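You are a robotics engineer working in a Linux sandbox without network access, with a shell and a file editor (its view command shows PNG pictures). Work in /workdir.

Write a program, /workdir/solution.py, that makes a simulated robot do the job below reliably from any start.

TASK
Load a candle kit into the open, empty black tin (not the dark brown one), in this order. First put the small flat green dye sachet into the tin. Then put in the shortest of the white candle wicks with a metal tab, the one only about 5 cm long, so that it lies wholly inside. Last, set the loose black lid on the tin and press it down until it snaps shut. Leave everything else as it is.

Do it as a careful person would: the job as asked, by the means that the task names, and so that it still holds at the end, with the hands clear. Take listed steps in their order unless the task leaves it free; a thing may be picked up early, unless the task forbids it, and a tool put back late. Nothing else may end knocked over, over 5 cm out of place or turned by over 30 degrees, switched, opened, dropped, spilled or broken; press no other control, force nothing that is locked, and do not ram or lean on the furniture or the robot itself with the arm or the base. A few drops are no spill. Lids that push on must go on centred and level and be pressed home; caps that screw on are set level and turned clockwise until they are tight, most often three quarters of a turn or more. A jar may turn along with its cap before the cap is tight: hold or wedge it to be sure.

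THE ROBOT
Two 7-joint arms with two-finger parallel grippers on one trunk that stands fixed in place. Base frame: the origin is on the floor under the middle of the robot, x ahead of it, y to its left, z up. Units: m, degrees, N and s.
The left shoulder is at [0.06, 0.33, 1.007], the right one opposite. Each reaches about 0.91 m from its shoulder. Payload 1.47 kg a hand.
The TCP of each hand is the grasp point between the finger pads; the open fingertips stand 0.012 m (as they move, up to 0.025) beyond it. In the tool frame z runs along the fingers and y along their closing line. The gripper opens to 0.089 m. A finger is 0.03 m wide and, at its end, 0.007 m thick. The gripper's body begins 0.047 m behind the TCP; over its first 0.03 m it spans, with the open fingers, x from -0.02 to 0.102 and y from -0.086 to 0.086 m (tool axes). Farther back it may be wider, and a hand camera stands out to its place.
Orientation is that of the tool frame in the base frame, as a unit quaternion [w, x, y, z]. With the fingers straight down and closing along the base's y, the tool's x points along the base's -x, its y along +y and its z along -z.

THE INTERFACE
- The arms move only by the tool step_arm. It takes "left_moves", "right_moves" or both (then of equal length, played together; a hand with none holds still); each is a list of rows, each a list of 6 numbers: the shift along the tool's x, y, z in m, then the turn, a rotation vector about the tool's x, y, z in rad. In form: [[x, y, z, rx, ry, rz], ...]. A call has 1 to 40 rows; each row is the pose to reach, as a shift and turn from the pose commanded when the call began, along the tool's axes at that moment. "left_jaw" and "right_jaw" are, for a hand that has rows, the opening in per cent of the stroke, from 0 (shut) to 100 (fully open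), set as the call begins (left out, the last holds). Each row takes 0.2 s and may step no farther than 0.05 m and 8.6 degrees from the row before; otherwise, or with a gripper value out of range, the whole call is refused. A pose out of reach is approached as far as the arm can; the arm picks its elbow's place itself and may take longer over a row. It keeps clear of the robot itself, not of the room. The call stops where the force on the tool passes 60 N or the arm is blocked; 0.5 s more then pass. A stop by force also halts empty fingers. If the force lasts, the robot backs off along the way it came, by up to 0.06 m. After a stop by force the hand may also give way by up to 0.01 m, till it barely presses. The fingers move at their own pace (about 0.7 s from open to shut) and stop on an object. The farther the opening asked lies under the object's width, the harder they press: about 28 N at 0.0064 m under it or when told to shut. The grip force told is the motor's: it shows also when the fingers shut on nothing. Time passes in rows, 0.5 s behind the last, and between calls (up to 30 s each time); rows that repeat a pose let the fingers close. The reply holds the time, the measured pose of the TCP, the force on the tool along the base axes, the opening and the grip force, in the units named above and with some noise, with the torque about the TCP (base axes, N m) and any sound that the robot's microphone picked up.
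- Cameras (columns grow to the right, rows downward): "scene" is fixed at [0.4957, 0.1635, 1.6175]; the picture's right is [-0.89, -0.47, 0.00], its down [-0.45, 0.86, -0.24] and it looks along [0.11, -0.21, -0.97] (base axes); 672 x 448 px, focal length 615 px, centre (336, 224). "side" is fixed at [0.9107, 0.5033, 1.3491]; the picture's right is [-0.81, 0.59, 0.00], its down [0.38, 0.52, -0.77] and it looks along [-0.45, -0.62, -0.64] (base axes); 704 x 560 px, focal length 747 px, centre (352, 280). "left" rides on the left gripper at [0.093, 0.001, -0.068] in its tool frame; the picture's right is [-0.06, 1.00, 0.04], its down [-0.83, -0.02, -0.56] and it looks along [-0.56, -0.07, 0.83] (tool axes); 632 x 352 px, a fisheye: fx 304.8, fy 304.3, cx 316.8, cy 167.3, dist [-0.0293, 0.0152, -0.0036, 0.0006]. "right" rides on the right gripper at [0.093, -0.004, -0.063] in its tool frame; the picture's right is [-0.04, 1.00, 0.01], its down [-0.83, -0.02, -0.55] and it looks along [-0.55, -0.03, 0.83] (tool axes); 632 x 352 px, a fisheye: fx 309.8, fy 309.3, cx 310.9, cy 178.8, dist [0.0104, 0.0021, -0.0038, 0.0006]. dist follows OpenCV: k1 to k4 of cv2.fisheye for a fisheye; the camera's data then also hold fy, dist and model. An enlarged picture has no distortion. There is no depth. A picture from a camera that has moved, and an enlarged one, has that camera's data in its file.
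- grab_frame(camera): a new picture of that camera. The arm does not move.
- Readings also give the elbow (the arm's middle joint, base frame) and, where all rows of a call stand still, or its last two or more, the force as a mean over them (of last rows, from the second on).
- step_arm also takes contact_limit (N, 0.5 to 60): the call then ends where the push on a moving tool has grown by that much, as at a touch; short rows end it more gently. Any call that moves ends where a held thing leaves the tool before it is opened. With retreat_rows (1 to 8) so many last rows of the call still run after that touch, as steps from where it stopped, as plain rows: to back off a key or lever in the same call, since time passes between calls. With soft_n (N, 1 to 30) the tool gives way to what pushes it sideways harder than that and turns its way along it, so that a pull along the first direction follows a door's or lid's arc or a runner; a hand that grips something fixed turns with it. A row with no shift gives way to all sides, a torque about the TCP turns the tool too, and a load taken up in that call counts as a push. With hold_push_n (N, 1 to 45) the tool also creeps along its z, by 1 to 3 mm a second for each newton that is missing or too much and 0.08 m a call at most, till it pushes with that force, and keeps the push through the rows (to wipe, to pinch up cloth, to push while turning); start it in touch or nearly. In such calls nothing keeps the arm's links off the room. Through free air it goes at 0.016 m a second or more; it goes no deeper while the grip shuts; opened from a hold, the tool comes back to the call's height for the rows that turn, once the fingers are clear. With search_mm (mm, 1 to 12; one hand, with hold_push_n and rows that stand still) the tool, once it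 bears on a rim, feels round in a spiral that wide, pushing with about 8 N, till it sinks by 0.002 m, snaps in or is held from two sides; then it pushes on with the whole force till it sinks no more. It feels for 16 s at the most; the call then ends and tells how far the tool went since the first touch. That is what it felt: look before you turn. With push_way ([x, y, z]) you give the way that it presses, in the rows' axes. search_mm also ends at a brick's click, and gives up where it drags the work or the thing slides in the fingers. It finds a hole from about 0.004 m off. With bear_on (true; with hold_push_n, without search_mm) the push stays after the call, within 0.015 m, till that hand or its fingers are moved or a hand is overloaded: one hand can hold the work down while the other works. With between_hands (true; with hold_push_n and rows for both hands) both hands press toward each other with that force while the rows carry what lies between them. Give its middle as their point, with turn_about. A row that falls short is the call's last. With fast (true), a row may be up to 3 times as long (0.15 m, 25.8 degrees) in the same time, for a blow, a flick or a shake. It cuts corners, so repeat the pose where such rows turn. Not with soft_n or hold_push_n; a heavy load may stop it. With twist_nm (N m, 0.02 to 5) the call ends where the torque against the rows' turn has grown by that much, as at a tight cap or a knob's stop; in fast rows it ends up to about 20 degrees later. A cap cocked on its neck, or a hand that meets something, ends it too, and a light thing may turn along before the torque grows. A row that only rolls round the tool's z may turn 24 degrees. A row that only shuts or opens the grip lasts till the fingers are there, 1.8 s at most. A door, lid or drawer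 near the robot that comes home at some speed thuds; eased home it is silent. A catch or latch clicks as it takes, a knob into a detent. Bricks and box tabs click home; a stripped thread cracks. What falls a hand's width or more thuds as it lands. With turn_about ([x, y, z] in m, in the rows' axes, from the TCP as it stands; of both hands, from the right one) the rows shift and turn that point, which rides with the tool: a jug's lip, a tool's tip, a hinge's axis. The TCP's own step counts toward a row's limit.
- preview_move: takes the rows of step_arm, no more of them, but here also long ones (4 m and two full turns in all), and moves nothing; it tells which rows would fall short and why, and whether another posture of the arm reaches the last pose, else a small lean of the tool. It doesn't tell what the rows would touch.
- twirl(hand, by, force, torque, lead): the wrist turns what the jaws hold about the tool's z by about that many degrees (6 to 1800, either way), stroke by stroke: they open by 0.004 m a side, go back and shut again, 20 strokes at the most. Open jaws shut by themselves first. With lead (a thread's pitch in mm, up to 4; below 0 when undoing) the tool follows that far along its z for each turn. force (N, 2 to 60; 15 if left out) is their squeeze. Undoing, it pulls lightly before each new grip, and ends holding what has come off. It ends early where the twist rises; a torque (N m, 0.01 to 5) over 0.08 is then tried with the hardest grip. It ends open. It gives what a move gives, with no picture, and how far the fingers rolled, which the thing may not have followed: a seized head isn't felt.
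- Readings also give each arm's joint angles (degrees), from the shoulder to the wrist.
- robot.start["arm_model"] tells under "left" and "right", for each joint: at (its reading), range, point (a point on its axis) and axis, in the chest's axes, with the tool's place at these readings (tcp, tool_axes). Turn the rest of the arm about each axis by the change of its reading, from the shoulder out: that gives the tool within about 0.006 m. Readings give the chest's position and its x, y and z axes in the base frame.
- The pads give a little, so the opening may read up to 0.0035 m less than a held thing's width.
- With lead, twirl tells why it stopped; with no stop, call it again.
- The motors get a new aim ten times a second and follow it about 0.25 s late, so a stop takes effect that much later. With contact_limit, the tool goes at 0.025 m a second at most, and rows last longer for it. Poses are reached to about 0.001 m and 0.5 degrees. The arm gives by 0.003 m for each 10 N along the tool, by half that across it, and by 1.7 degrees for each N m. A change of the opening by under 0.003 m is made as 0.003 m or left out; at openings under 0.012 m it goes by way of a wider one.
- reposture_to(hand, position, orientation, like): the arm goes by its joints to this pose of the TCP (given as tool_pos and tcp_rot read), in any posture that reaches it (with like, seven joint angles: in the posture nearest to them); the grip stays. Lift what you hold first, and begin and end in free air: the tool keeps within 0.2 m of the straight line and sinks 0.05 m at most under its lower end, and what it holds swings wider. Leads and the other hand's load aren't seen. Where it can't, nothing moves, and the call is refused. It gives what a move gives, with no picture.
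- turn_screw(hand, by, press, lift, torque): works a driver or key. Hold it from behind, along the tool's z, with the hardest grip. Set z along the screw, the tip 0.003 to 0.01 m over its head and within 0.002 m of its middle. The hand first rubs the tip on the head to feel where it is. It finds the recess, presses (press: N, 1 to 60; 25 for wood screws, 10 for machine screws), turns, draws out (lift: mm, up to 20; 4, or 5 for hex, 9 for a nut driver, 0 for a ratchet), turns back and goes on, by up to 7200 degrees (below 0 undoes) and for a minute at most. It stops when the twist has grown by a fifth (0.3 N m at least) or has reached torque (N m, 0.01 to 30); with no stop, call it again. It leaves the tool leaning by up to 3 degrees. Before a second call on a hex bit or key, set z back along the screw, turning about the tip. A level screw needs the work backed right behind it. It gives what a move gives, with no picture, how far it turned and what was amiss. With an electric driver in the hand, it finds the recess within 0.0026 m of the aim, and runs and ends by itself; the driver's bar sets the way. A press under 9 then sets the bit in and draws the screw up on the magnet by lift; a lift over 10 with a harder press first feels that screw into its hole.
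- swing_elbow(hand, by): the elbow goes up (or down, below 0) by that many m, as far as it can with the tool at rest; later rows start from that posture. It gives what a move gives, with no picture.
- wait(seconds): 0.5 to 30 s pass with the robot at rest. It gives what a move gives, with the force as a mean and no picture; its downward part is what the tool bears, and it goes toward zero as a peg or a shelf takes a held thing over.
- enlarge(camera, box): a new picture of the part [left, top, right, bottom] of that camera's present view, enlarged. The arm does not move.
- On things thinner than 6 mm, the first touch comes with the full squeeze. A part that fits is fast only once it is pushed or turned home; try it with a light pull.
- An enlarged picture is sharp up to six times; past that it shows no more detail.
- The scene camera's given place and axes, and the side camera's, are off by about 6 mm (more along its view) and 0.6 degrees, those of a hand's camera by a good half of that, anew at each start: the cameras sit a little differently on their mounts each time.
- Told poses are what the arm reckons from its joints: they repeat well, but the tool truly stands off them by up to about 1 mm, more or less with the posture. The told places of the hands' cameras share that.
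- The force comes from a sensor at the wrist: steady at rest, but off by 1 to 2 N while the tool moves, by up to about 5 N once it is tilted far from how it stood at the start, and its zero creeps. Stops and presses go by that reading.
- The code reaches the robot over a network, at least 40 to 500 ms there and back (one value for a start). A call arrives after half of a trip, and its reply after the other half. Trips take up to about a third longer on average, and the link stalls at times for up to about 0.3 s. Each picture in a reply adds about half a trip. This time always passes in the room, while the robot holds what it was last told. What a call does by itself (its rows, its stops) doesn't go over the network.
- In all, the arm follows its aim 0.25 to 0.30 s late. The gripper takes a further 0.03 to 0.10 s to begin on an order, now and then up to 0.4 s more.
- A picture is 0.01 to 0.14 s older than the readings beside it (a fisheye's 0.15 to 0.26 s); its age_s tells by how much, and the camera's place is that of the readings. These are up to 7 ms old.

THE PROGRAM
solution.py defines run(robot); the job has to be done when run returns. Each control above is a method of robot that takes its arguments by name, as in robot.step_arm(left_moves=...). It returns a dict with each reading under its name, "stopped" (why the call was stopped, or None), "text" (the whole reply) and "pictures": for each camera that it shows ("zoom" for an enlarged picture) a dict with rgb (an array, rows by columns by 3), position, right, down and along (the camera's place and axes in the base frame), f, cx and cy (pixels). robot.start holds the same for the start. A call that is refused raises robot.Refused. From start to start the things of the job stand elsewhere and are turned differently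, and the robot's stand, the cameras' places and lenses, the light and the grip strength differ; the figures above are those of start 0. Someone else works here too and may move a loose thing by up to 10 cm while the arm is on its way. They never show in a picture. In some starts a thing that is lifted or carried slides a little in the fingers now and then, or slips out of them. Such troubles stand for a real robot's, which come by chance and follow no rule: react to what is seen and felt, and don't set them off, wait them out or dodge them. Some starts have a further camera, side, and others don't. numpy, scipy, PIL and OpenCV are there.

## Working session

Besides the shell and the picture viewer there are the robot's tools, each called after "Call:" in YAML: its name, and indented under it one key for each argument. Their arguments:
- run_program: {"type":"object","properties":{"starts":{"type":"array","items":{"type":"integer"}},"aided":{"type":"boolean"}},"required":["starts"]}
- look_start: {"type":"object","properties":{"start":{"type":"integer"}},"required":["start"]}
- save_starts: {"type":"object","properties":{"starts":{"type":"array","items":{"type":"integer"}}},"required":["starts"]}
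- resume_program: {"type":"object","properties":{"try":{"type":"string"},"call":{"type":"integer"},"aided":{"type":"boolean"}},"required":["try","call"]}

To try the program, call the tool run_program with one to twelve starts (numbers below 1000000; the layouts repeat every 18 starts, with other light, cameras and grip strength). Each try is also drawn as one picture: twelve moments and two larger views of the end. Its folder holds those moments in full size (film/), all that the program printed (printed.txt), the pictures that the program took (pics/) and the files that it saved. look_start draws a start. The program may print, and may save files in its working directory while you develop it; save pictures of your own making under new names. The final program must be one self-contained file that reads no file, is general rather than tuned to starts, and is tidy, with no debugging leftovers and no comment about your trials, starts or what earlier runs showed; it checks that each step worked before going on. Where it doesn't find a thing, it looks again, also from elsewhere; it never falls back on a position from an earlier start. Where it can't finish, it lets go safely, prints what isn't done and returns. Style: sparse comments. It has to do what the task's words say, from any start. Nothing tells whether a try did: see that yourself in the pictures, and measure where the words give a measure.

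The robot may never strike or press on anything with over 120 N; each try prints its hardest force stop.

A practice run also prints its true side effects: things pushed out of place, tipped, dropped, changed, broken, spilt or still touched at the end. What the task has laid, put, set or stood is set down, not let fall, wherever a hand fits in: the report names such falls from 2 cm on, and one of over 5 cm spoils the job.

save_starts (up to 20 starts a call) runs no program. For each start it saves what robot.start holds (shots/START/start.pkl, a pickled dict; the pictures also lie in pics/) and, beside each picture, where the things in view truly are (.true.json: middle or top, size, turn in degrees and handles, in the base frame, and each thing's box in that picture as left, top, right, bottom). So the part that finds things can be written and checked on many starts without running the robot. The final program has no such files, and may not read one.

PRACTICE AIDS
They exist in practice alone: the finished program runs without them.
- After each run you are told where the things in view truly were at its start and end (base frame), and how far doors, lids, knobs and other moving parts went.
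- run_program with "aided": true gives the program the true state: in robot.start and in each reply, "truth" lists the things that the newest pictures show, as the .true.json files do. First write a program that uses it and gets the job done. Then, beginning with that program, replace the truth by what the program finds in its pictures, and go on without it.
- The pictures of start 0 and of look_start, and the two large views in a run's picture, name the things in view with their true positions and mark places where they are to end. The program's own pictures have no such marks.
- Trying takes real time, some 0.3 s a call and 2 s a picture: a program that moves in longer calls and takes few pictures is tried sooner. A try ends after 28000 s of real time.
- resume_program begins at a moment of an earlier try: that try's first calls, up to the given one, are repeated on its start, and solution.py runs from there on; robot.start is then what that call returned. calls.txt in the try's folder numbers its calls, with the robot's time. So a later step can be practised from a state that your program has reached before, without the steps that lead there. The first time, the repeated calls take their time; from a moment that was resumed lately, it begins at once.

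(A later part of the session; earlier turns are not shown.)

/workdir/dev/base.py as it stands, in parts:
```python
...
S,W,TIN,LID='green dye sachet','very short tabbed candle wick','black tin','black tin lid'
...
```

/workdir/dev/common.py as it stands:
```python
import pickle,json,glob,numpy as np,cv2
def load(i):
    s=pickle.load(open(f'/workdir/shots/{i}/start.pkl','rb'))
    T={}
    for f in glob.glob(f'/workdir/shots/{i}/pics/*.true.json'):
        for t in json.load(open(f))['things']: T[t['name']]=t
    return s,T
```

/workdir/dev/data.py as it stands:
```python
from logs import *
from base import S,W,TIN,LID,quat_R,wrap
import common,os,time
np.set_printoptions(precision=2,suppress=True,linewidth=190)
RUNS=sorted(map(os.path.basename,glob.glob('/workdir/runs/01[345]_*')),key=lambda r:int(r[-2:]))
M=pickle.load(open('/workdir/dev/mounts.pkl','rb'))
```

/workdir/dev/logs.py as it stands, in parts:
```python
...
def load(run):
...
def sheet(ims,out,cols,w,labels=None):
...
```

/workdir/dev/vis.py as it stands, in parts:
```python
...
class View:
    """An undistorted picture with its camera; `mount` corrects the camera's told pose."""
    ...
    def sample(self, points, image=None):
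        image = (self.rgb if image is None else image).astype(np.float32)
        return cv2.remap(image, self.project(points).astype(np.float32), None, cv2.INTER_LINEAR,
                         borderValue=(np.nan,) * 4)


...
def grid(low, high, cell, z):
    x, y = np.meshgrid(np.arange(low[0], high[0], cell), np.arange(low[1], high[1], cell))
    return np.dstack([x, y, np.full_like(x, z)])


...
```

View /workdir/pics/m1.png

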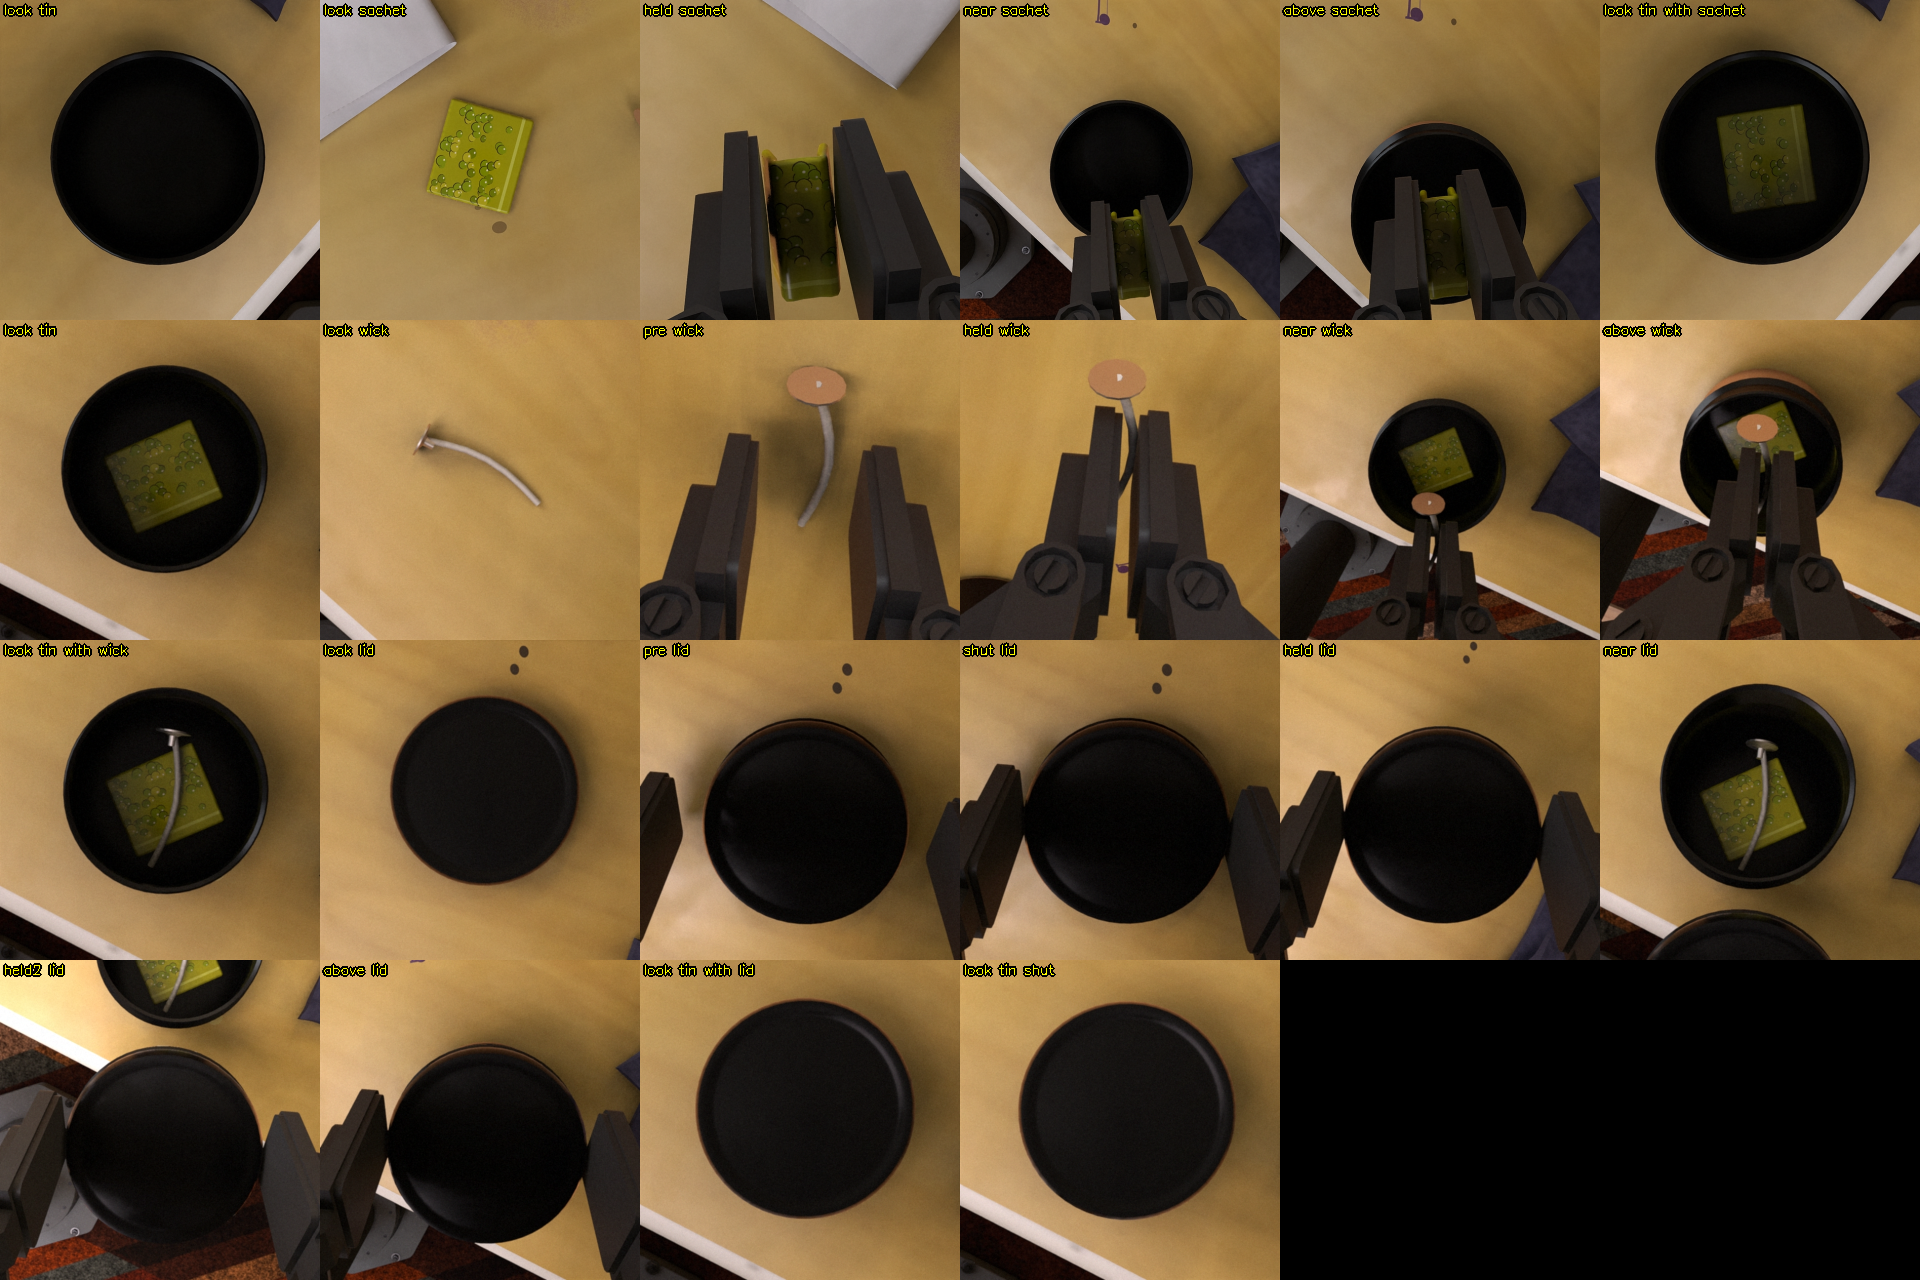

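View /workdir/start0/pics/000_scene.png

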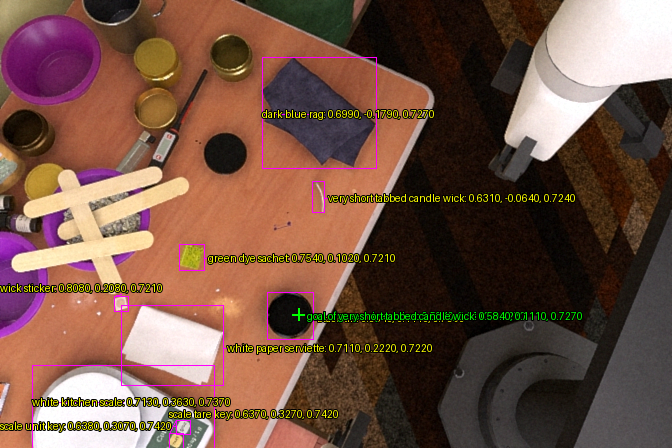

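```bash
cd /workdir/dev; cat > t.py <<'E'
from data import *
from vis import *
import pickle
# compact dataset: (name, kind, picture, mount, z0, truth)
D=[]
M2=pickle.load(open('mounts2.pkl','rb'))
print(list(M.items())[:2])
for run in RUNS:
    L=load(run); z0=L[0]['T'][TIN]['foot_top_z'][0]
    for e in L[1:]:
        if e['pic'] is None: continue
        cam=e['kw']['camera']
        m=M.get((run,cam),M.get(run,{}).get(cam) if isinstance(M.get(run),dict) else None)
        D.append(dict(run=run[-2:],tag=e['tag'],cam=cam,pic=dict(e['pic'],rgb=cv2.imencode('.png',e['pic']['rgb'])[1]),mount=m,z0=z0,T=e['T'],now=[t['name'] for t in e['r'].get('truth',[])],r={k:v for k,v in e['r'].items() if k.startswith(cam)}))
for i in range(36):
    s,T=common.load(i); z0=T[TIN]['foot_top_z'][0]
    for cam in ('scene','side'):
        if cam in s['pictures']:
            p=s['pictures'][cam]
            D.append(dict(run=str(i),tag=cam,cam=cam,pic=dict(p,rgb=cv2.imencode('.png',p['rgb'])[1]),mount=None,z0=z0,T=T,now=list(T),r={}))
pickle.dump(D,open('D.pkl','wb')); print(len(D))
E
python t.py; ls -la D.pkl
```

```text
[(('013_start37', 'left'), (array([-0.  ,  0.  , -0.  ,  0.  , -0.01,  0.  ]), array([[ 0.87,  0.1 ,  0.74],
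       [ 0.86,  0.1 ,  0.74],
       [ 0.63, -0.16,  0.71],
       [ 0.81,  0.09,  0.77],
       [ 0.62, -0.15,  0.71],
       [ 0.81,  0.01,  0.77],
       [ 0.75, -0.12,  0.7 ],
       [ 0.79, -0.08,  0.7 ],
       [ 0.83,  0.14,  0.76],
       [ 0.66, -0.03,  0.7 ],
       [ 0.68, -0.01,  0.7 ],
       [ 0.62, -0.  ,  0.72],
       [ 0.81,  0.18,  0.71],
       [ 0.8 ,  0.18,  0.7 ],
       [ 0.8 ,  0.19,  0.71],
       [ 0.77,  0.17,  0.71],
       [ 0.8 ,  0.19,  0.71],
       [ 0.8 ,  0.19,  0.71],
       [ 0.77,  0.18,  0.71],
       [ 0.84, -0.07,  0.7 ],
       [ 0.77,  0.24,  0.71],
       [ 0.67,  0.16,  0.72],
       [ 0.21,  0.  ,  0.05],
       [ 0.6 ,  0.16,  0.7 ],
       [ 0.88, -0.05,  0.71],
       [ 0.88, -0.06,  0.72],
       [ 0.88, -0.06,  0.72],
       [ 0.66,  0.27,  0.73],
       [ 0.9 , -0.04,  0.71],
       [ 0.64,  0.28,  0.73],
       [ 0.89, -0.06,  0.72],
       [ 0.66, -0.13,  0.71],
       [ 0.9 , -0.06,  0.71],
       [ 0.76, -0.16,  0.71],
       [ 0.76, -0.16,  0.71],
       [ 0.63,  0.12,  0.7 ],
       [ 0.65,  0.22,  0.7 ],
       [ 0.65,  0.23,  0.7 ],
       [ 0.61,  0.26,  0.72],
       [ 0.73, -0.24,  0.73],
       [ 0.92, -0.03,  0.71],
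       [ 0.18,  0.09,  0.07],
       [ 0.66, -0.15,  0.71],
       [ 0.88, -0.07,  0.71],
       [ 0.12,  0.26,  0.02],
       [ 0.6 , -0.12,  0.7 ],
       [ 0.6 , -0.12,  0.7 ],
       [ 0.11,  0.25,  0.  ],
       [ 0.77, -0.17,  0.71],
       [ 0.19, -0.64,  0.01],
       [ 0.89,  0.08,  0.76],
       [ 0.61, -0.02,  0.71],
       [ 0.77, -0.15,  0.71],
       [ 0.77, -0.15,  0.71],
       [ 0.77, -0.15,  0.71],
       [ 0.61, -0.01,  0.71],
       [ 0.68,  0.12,  0.7 ],
       [ 0.07, -0.54,  0.01],
       [ 0.02, -0.57,  0.01],
       [ 0.06, -0.53,  0.01],
       [ 0.02, -0.51,  0.  ],
       [ 0.04, -0.55, -0.01],
       [ 0.1 , -0.6 ,  0.01],
       [ 0.11, -0.6 ,  0.  ],
       [ 0.2 , -0.65,  0.01],
       [ 0.77,  0.16,  0.7 ],
       [ 0.19,  0.24,  0.  ],
       [ 0.74, -0.17,  0.72],
       [ 0.07, -0.62,  0.01],
       [ 0.19,  0.26, -0.  ],
       [ 0.06, -0.62,  0.01],
       [ 0.2 ,  0.21,  0.01],
       [ 0.19,  0.23,  0.01],
       [ 0.14, -0.58,  0.01],
       [ 0.15, -0.  ,  0.04],
       [ 0.04, -0.5 ,  0.01],
       [ 0.76,  0.25,  0.7 ],
       [ 0.76,  0.25,  0.7 ],
       [ 0.77,  0.24,  0.71],
       [ 0.92,  0.14,  0.75],
       [ 0.93,  0.12,  0.76],
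       [ 0.86,  0.16,  0.76],
       [ 0.95,  0.1 ,  0.76],
       [ 0.92,  0.11,  0.76],
       [ 0.78,  0.19,  0.71],
       [ 0.91,  0.09,  0.76],
       [ 0.9 ,  0.09,  0.76],
       [ 0.65,  0.23,  0.7 ],
       [ 0.65,  0.22,  0.71],
       [ 0.18,  0.49,  0.  ],
       [ 0.66,  0.14,  0.71],
       [ 0.64,  0.13,  0.71],
       [ 0.91, -0.02,  0.71],
       [ 0.1 ,  0.39,  0.  ],
       [ 0.92, -0.04,  0.71],
       [ 0.88, -0.02,  0.72],
       [ 0.64,  0.1 ,  0.71],
       [ 0.23,  0.23, -0.  ],
       [ 0.19,  0.25,  0.  ],
       [ 0.88, -0.05,  0.72],
       [ 0.24,  0.2 ,  0.01],
       [ 0.24,  0.2 ,  0.01],
       [ 0.16,  0.23,  0.  ],
       [ 0.19,  0.21,  0.  ],
       [ 0.23,  0.18,  0.01],
       [ 0.19,  0.2 ,  0.  ],
       [ 0.24,  0.16,  0.01],
       [ 0.11,  0.2 ,  0.01],
       [ 0.85, -0.07,  0.7 ],
       [ 0.22,  0.09,  0.05],
       [ 0.89, -0.12,  0.71],
       [ 0.68, -0.02,  0.7 ],
       [ 0.61,  0.02,  0.71],
       [ 0.66, -0.02,  0.7 ],
       [ 0.88, -0.16,  0.71],
       [ 0.13, -0.  ,  0.15],
       [ 0.13, -0.  ,  0.15],
       [ 0.76, -0.16,  0.71],
       [ 0.75, -0.16,  0.72],
       [ 0.79, -0.19,  0.71],
       [ 0.67, -0.14,  0.71],
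       [ 0.67, -0.14,  0.71],
       [ 0.78, -0.19,  0.72],
       [ 0.66, -0.15,  0.71],
       [ 0.63, -0.16,  0.71],
       [ 0.66, -0.17,  0.72],
       [ 0.78, -0.25,  0.72],
       [ 0.78, -0.25,  0.72],
       [ 0.74, -0.23,  0.72],
       [ 0.65, -0.18,  0.72],
       [ 0.67, -0.2 ,  0.72],
       [ 0.73, -0.24,  0.72],
       [ 0.03, -0.51,  0.01],
       [ 0.03, -0.52,  0.01],
       [ 0.13, -0.57,  0.02],
       [ 0.87, -0.02,  0.72],
       [ 0.67,  0.15,  0.71],
       [ 0.93,  0.07,  0.76],
       [ 0.29, -0.74,  0.01],
       [ 0.28, -0.73,  0.01],
       [ 0.27, -0.71,  0.01],
       [ 0.15, -0.61,  0.01],
       [ 0.67, -0.24,  0.71],
       [ 0.66,  0.16,  0.71],
       [-0.  , -0.13,  0.14],
       [ 0.92, -0.05,  0.71],
       [ 0.37,  0.25,  0.01],
       [ 0.33,  0.27,  0.  ],
       [ 0.35,  0.24,  0.01],
       [ 0.2 ,  0.08,  0.08],
       [ 0.31,  0.25,  0.02],
       [ 0.36,  0.2 ,  0.01],
       [ 0.28,  0.23,  0.01],
       [ 0.62, -0.01,  0.71],
       [ 0.29,  0.21,  0.01],
       [ 0.36,  0.17,  0.01],
       [ 0.24,  0.23,  0.  ],
       [ 0.35,  0.15,  0.01],
       [ 0.2 ,  0.23,  0.01],
       [ 0.37,  0.05,  0.01],
       [ 0.63,  0.01,  0.71],
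       [ 0.34,  0.23,  0.01],
       [ 0.37,  0.05,  0.01],
       [ 0.33,  0.09,  0.01],
       [ 0.3 ,  0.11,  0.02],
       [ 0.17, -0.65,  0.01],
       [ 0.18, -0.61,  0.02],
       [ 0.22, -0.03,  0.06],
       [ 0.17, -0.64,  0.01],
       [ 0.23, -0.05,  0.08],
       [ 0.34,  0.1 ,  0.02],
       [ 0.06, -0.55,  0.01],
       [ 0.24, -0.68,  0.01],
       [ 0.37,  0.12,  0.01],
       [ 0.38,  0.08,  0.02],
       [ 0.07, -0.56,  0.01],
       [ 0.28, -0.7 ,  0.01],
       [ 0.28,  0.14,  0.01],
       [ 0.38,  0.04,  0.01],
       [ 0.2 , -0.63,  0.01],
       [ 0.32,  0.43, -0.01],
       [ 0.86,  0.12,  0.74],
       [ 0.86,  0.1 ,  0.74],
       [ 0.85,  0.1 ,  0.74],
       [ 0.85,  0.1 ,  0.74],
       [ 0.88, -0.03,  0.72]]))), (('013_start37', 'right'), (array([ 0.  ,  0.  , -0.01,  0.  ,  0.  , -0.  ]), array([[ 0.95, -0.07,  0.71],
       [ 0.86,  0.11,  0.74],
       [ 0.83,  0.14,  0.77],
       [ 0.95, -0.11,  0.72],
       [ 0.92, -0.03,  0.72],
       [ 0.84,  0.14,  0.76],
       [ 0.92, -0.04,  0.72],
       [ 0.83,  0.14,  0.76],
       [ 0.91, -0.03,  0.72],
       [ 0.92, -0.09,  0.71],
       [ 0.91, -0.04,  0.71],
       [ 0.88, -0.02,  0.72],
       [ 0.88, -0.02,  0.72],
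       [ 0.21,  0.01,  0.05],
       [ 0.89, -0.06,  0.72],
       [ 0.88, -0.02,  0.73],
       [ 0.89, -0.05,  0.72],
       [ 0.87, -0.02,  0.72],
       [ 0.88, -0.06,  0.72],
       [ 0.81,  0.18,  0.71],
       [ 0.88, -0.07,  0.71],
       [ 0.88, -0.08,  0.71],
       [ 0.86, -0.04,  0.72],
       [ 0.8 ,  0.19,  0.71],
       [ 0.8 ,  0.19,  0.71],
       [ 0.8 ,  0.18,  0.71],
       [ 0.9 , -0.17,  0.71],
       [ 0.77,  0.24,  0.71],
       [ 0.77,  0.24,  0.71],
       [ 0.77,  0.25,  0.71],
       [ 0.77,  0.17,  0.71],
       [ 0.77,  0.16,  0.7 ],
       [ 0.79, -0.08,  0.71],
       [ 0.78, -0.15,  0.71],
       [ 0.77, -0.15,  0.71],
       [ 0.77, -0.15,  0.71],
       [ 0.77, -0.17,  0.71],
       [ 0.69,  0.12,  0.71],
       [ 0.6 , -0.12,  0.71],
       [ 0.62, -0.15,  0.71],
       [ 0.75, -0.17,  0.72],
       [ 0.68,  0.12,  0.71],
       [ 0.65,  0.22,  0.71],
       [ 0.65,  0.22,  0.71],
       [ 0.73, -0.15,  0.71],
       [ 0.62, -0.  ,  0.73],
       [ 0.66,  0.15,  0.71],
       [ 0.7 , -0.08,  0.71],
       [ 0.7 , -0.08,  0.71],
       [ 0.7 , -0.08,  0.71],
       [ 0.7 , -0.09,  0.71],
       [ 0.6 ,  0.16,  0.71],
       [ 0.7 , -0.1 ,  0.71],
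       [ 0.68, -0.01,  0.71],
       [ 0.69, -0.07,  0.71],
       [ 0.69, -0.08,  0.71],
       [ 0.69, -0.08,  0.71],
       [ 0.69, -0.1 ,  0.71],
       [ 0.69, -0.07,  0.71],
       [ 0.67, -0.14,  0.71],
       [ 0.67, -0.14,  0.71],
       [ 0.68, -0.07,  0.71],
       [ 0.63,  0.12,  0.71],
       [ 0.66, -0.03,  0.71],
       [ 0.63,  0.13,  0.71],
       [ 0.66, -0.03,  0.71],
       [ 0.68, -0.13,  0.71],
       [ 0.68, -0.08,  0.71],
       [ 0.67, -0.03,  0.71],
       [ 0.68, -0.09,  0.71],
       [ 0.68, -0.08,  0.71],
       [ 0.89, -0.05,  0.72],
       [ 0.7 , -0.09,  0.71],
       [ 0.77, -0.17,  0.72],
       [ 0.65, -0.19,  0.72],
       [ 0.67,  0.11,  0.71],
       [ 0.66, -0.17,  0.72],
       [ 0.21,  0.2 , -0.01],
       [ 0.74, -0.18,  0.72],
       [ 0.24,  0.16, -0.  ],
       [ 0.67, -0.2 ,  0.72],
       [ 0.28,  0.21,  0.  ],
       [ 0.28,  0.21,  0.  ],
       [ 0.23,  0.18,  0.01],
       [ 0.66,  0.23,  0.7 ],
       [ 0.82,  0.32,  0.7 ],
       [ 0.88,  0.36,  0.71],
       [ 0.19,  0.2 ,  0.01],
       [ 0.88,  0.35,  0.7 ],
       [ 0.11,  0.06,  0.14],
       [ 0.76,  0.25,  0.71],
       [ 0.65,  0.16,  0.71],
       [ 0.63,  0.12,  0.71],
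       [ 0.22,  0.01,  0.06],
       [ 0.68,  0.13,  0.7 ],
       [ 0.64,  0.1 ,  0.7 ],
       [ 0.69,  0.13,  0.71],
       [ 0.8 ,  0.19,  0.71],
       [ 0.9 ,  0.2 ,  0.76],
       [ 0.86,  0.16,  0.76],
       [ 0.86,  0.14,  0.77],
       [ 0.93,  0.18,  0.76],
       [ 0.89,  0.14,  0.76],
       [ 0.88,  0.12,  0.76],
       [ 0.85,  0.09,  0.74],
       [ 0.87,  0.11,  0.75],
       [ 0.85,  0.1 ,  0.74],
       [ 0.68, -0.02,  0.71],
       [ 0.87,  0.09,  0.76],
       [ 0.89,  0.09,  0.76],
       [ 0.9 ,  0.09,  0.76],
       [ 0.91,  0.09,  0.76],
       [ 0.69, -0.07,  0.71],
       [ 0.96,  0.1 ,  0.76],
       [ 0.69, -0.07,  0.71],
       [ 0.7 , -0.07,  0.7 ],
       [ 0.68, -0.09,  0.71],
       [ 0.67, -0.09,  0.71],
       [ 0.93,  0.07,  0.76],
       [ 0.67, -0.1 ,  0.71],
       [ 0.7 , -0.08,  0.71],
       [ 0.7 , -0.08,  0.71],
       [ 0.7 , -0.09,  0.71],
       [ 0.7 , -0.09,  0.71],
       [ 0.95,  0.07,  0.76],
       [ 0.89, -0.02,  0.72],
       [ 0.88, -0.02,  0.72],
       [ 0.67, -0.15,  0.72],
       [ 0.9 , -0.03,  0.72],
       [ 0.92, -0.02,  0.72],
       [ 0.88, -0.06,  0.72],
       [ 0.93, -0.04,  0.72],
       [ 0.64, -0.21,  0.72],
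       [ 0.71, -0.18,  0.72],
       [ 0.71, -0.18,  0.72],
       [ 0.68, -0.2 ,  0.72],
       [ 0.77, -0.16,  0.71],
       [ 0.72, -0.19,  0.72],
       [ 0.72, -0.19,  0.72],
       [ 0.7 , -0.21,  0.72],
       [ 0.9 , -0.11,  0.71],
       [ 0.71, -0.21,  0.72],
       [ 0.74, -0.19,  0.72],
       [ 0.74, -0.19,  0.72],
       [ 0.73, -0.2 ,  0.72],
       [ 0.71, -0.21,  0.72],
       [ 0.78, -0.19,  0.72],
       [ 0.93, -0.12,  0.72],
       [ 0.73, -0.23,  0.72],
       [ 0.79, -0.19,  0.71],
       [ 0.88, -0.07,  0.72],
       [ 0.91, -0.04,  0.71],
       [ 0.89, -0.05,  0.72],
       [ 0.79, -0.08,  0.71],
       [ 0.65,  0.22,  0.71],
       [ 0.94,  0.07,  0.77],
       [ 0.92,  0.14,  0.76],
       [ 0.92,  0.14,  0.76],
       [ 0.88, -0.16,  0.71],
       [ 0.92, -0.03,  0.71],
       [ 0.64,  0.12,  0.71],
       [ 0.63, -0.15,  0.71],
       [ 0.7 , -0.08,  0.71],
       [ 0.69, -0.07,  0.71],
       [ 0.95,  0.09,  0.76],
       [ 0.66, -0.03,  0.71],
       [ 0.71, -0.86, -0.  ],
       [ 0.67, -0.09,  0.71],
       [ 0.68, -0.1 ,  0.71],
       [ 0.68, -0.1 ,  0.7 ],
       [ 0.92,  0.02,  0.71],
       [ 0.64,  0.13,  0.71],
       [ 0.77, -0.24,  0.72],
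       [ 0.68,  0.1 ,  0.71],
       [ 0.73,  0.16,  0.7 ],
       [ 0.74, -0.23,  0.72],
       [ 0.92, -0.12,  0.71],
       [ 0.69, -0.2 ,  0.72],
       [ 0.72, -0.18,  0.72],
       [ 0.67, -0.15,  0.72],
       [ 0.85, -0.17,  0.72],
       [ 0.9 , -0.1 ,  0.7 ],
       [ 0.91, -0.04,  0.71],
       [ 0.88, -0.02,  0.72],
       [ 0.65, -0.15,  0.71],
       [ 0.87, -0.02,  0.72],
       [ 0.63,  0.13,  0.71],
       [ 0.93,  0.03,  0.7 ],
       [ 0.86,  0.01,  0.76],
       [ 0.7 , -0.08,  0.71],
       [ 0.69, -0.08,  0.71],
       [ 0.69, -0.07,  0.71],
       [ 0.65,  0.01,  0.72],
       [ 0.69, -0.07,  0.71],
       [ 0.88, -0.05,  0.72],
       [ 0.69,  0.13,  0.71],
       [ 0.77, -0.24,  0.72]])))]
832
-rw-r--r-- 1 agent agent 390201365 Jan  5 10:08 D.pkl
```

```bash
cd /workdir/dev; cat >> data.py <<'E'
_D=[]
def items(*tags,runs=None):
    import fnmatch
    if not _D: _D.extend(pickle.load(open('/workdir/dev/D.pkl','rb')))
    for d in _D:
        if any(fnmatch.fnmatch(d['tag'],t) for t in tags) and (runs is None or int(d['run']) in runs):
            yield dict(d,pic=dict(d['pic'],rgb=cv2.imdecode(d['pic']['rgb'],1)),mount=np.zeros(6) if d['mount'] is None else d['mount'][0])
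E
cat > t.py <<'E'
from data import *
from vis import *
ims=[];lab=[]
for d in items('scene'):
    v=View(d['pic'])
    for n in (S,W):
        c=np.array(d['T'][n]['centre']); ims.append(np.nan_to_num(v.sample(grid(c-0.06,c+0.06,0.001,d['z0'])))); lab.append(d['run'])
sheet(ims,'m1.png',14,136,lab)
E
python t.py
```

```text
(no output)
```

View /workdir/pics/m1.png

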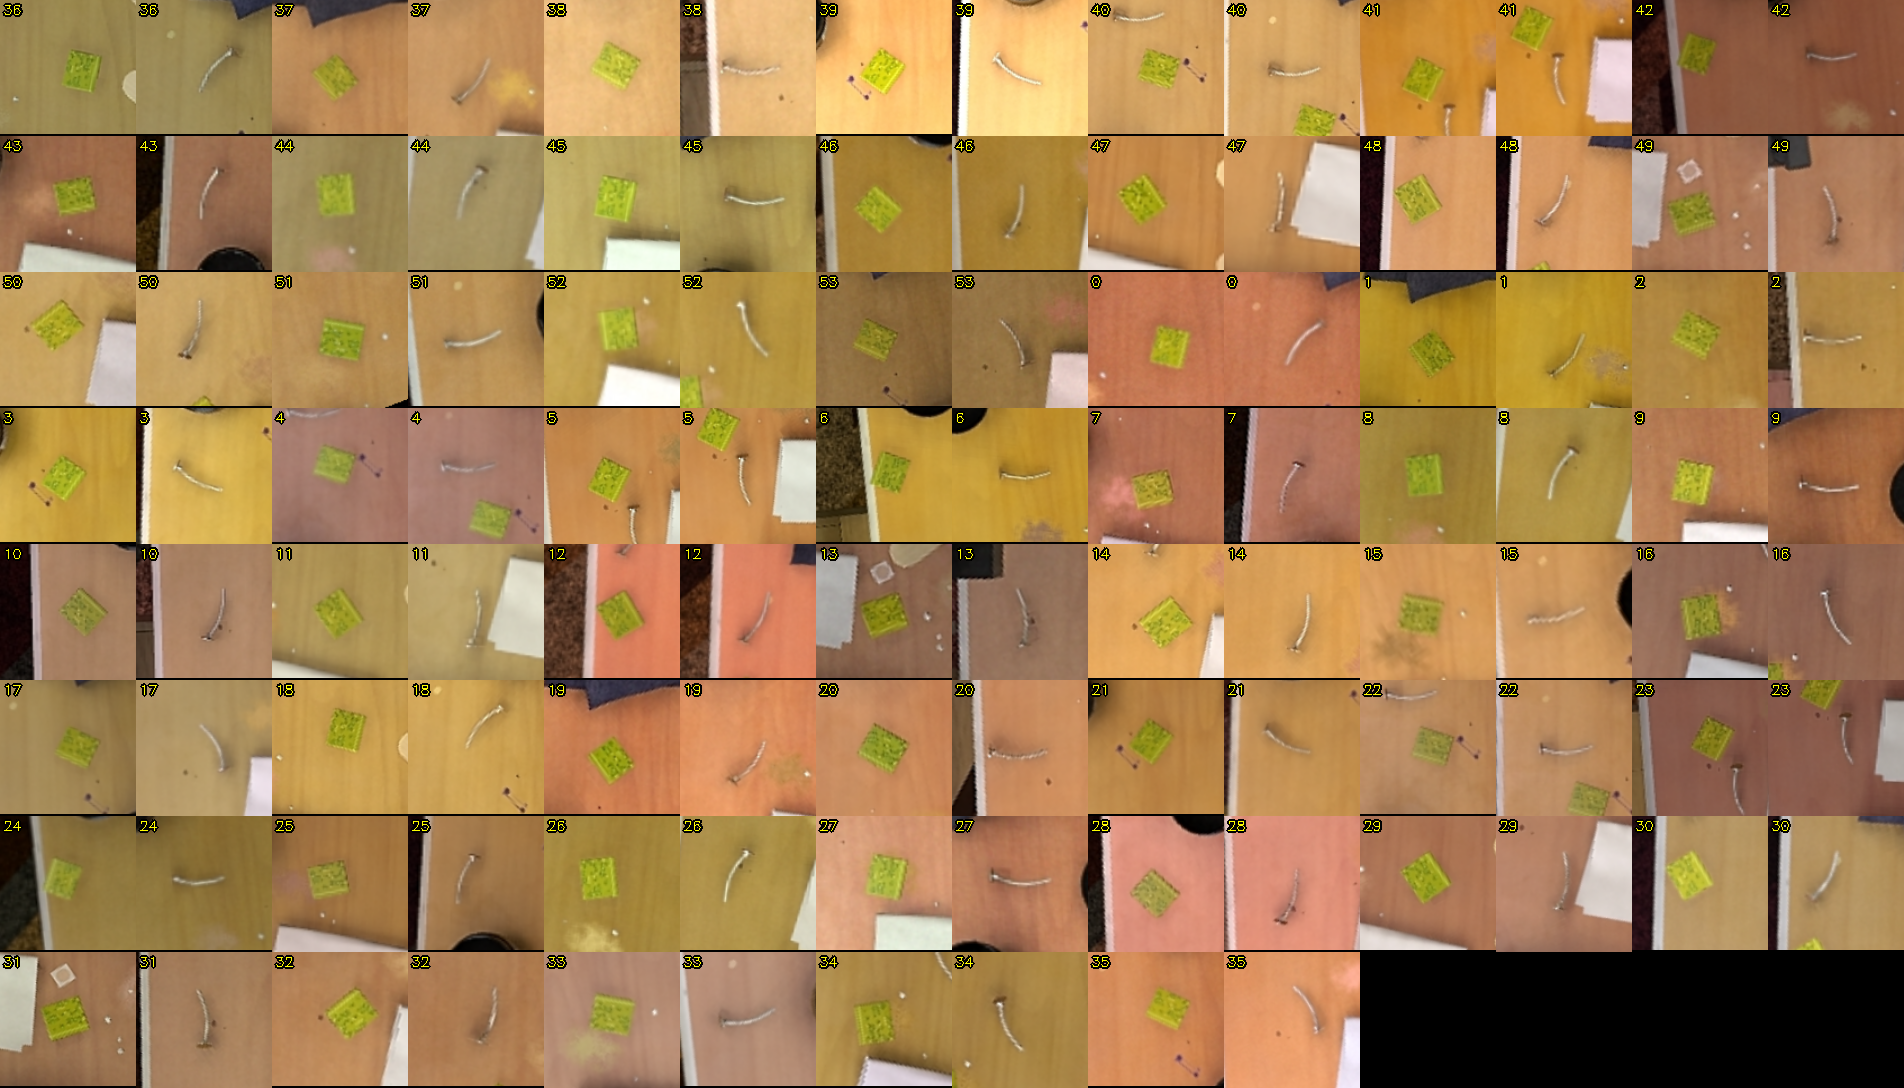

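```bash
cd /workdir/dev; cat > t.py <<'E'
from data import *
from vis import *
ims=[];lab=[]
for tag,n in (('look sachet',S),('look wick',W),('look tin with wick',TIN)):
  seen=set()
  for d in items(tag):
    if d['run'] in seen: continue
    seen.add(d['run'])
    v=View(d['pic'],d['mount'])
    c=np.array(d['T'][n]['centre']); ims.append(np.nan_to_num(v.sample(grid(c-0.04,c+0.04,0.0003,d['z0']+0.003)))); lab.append(d['run'])
sheet(ims,'m1.png',9,212,lab)
E
python t.py
```

```text
(no output)
```

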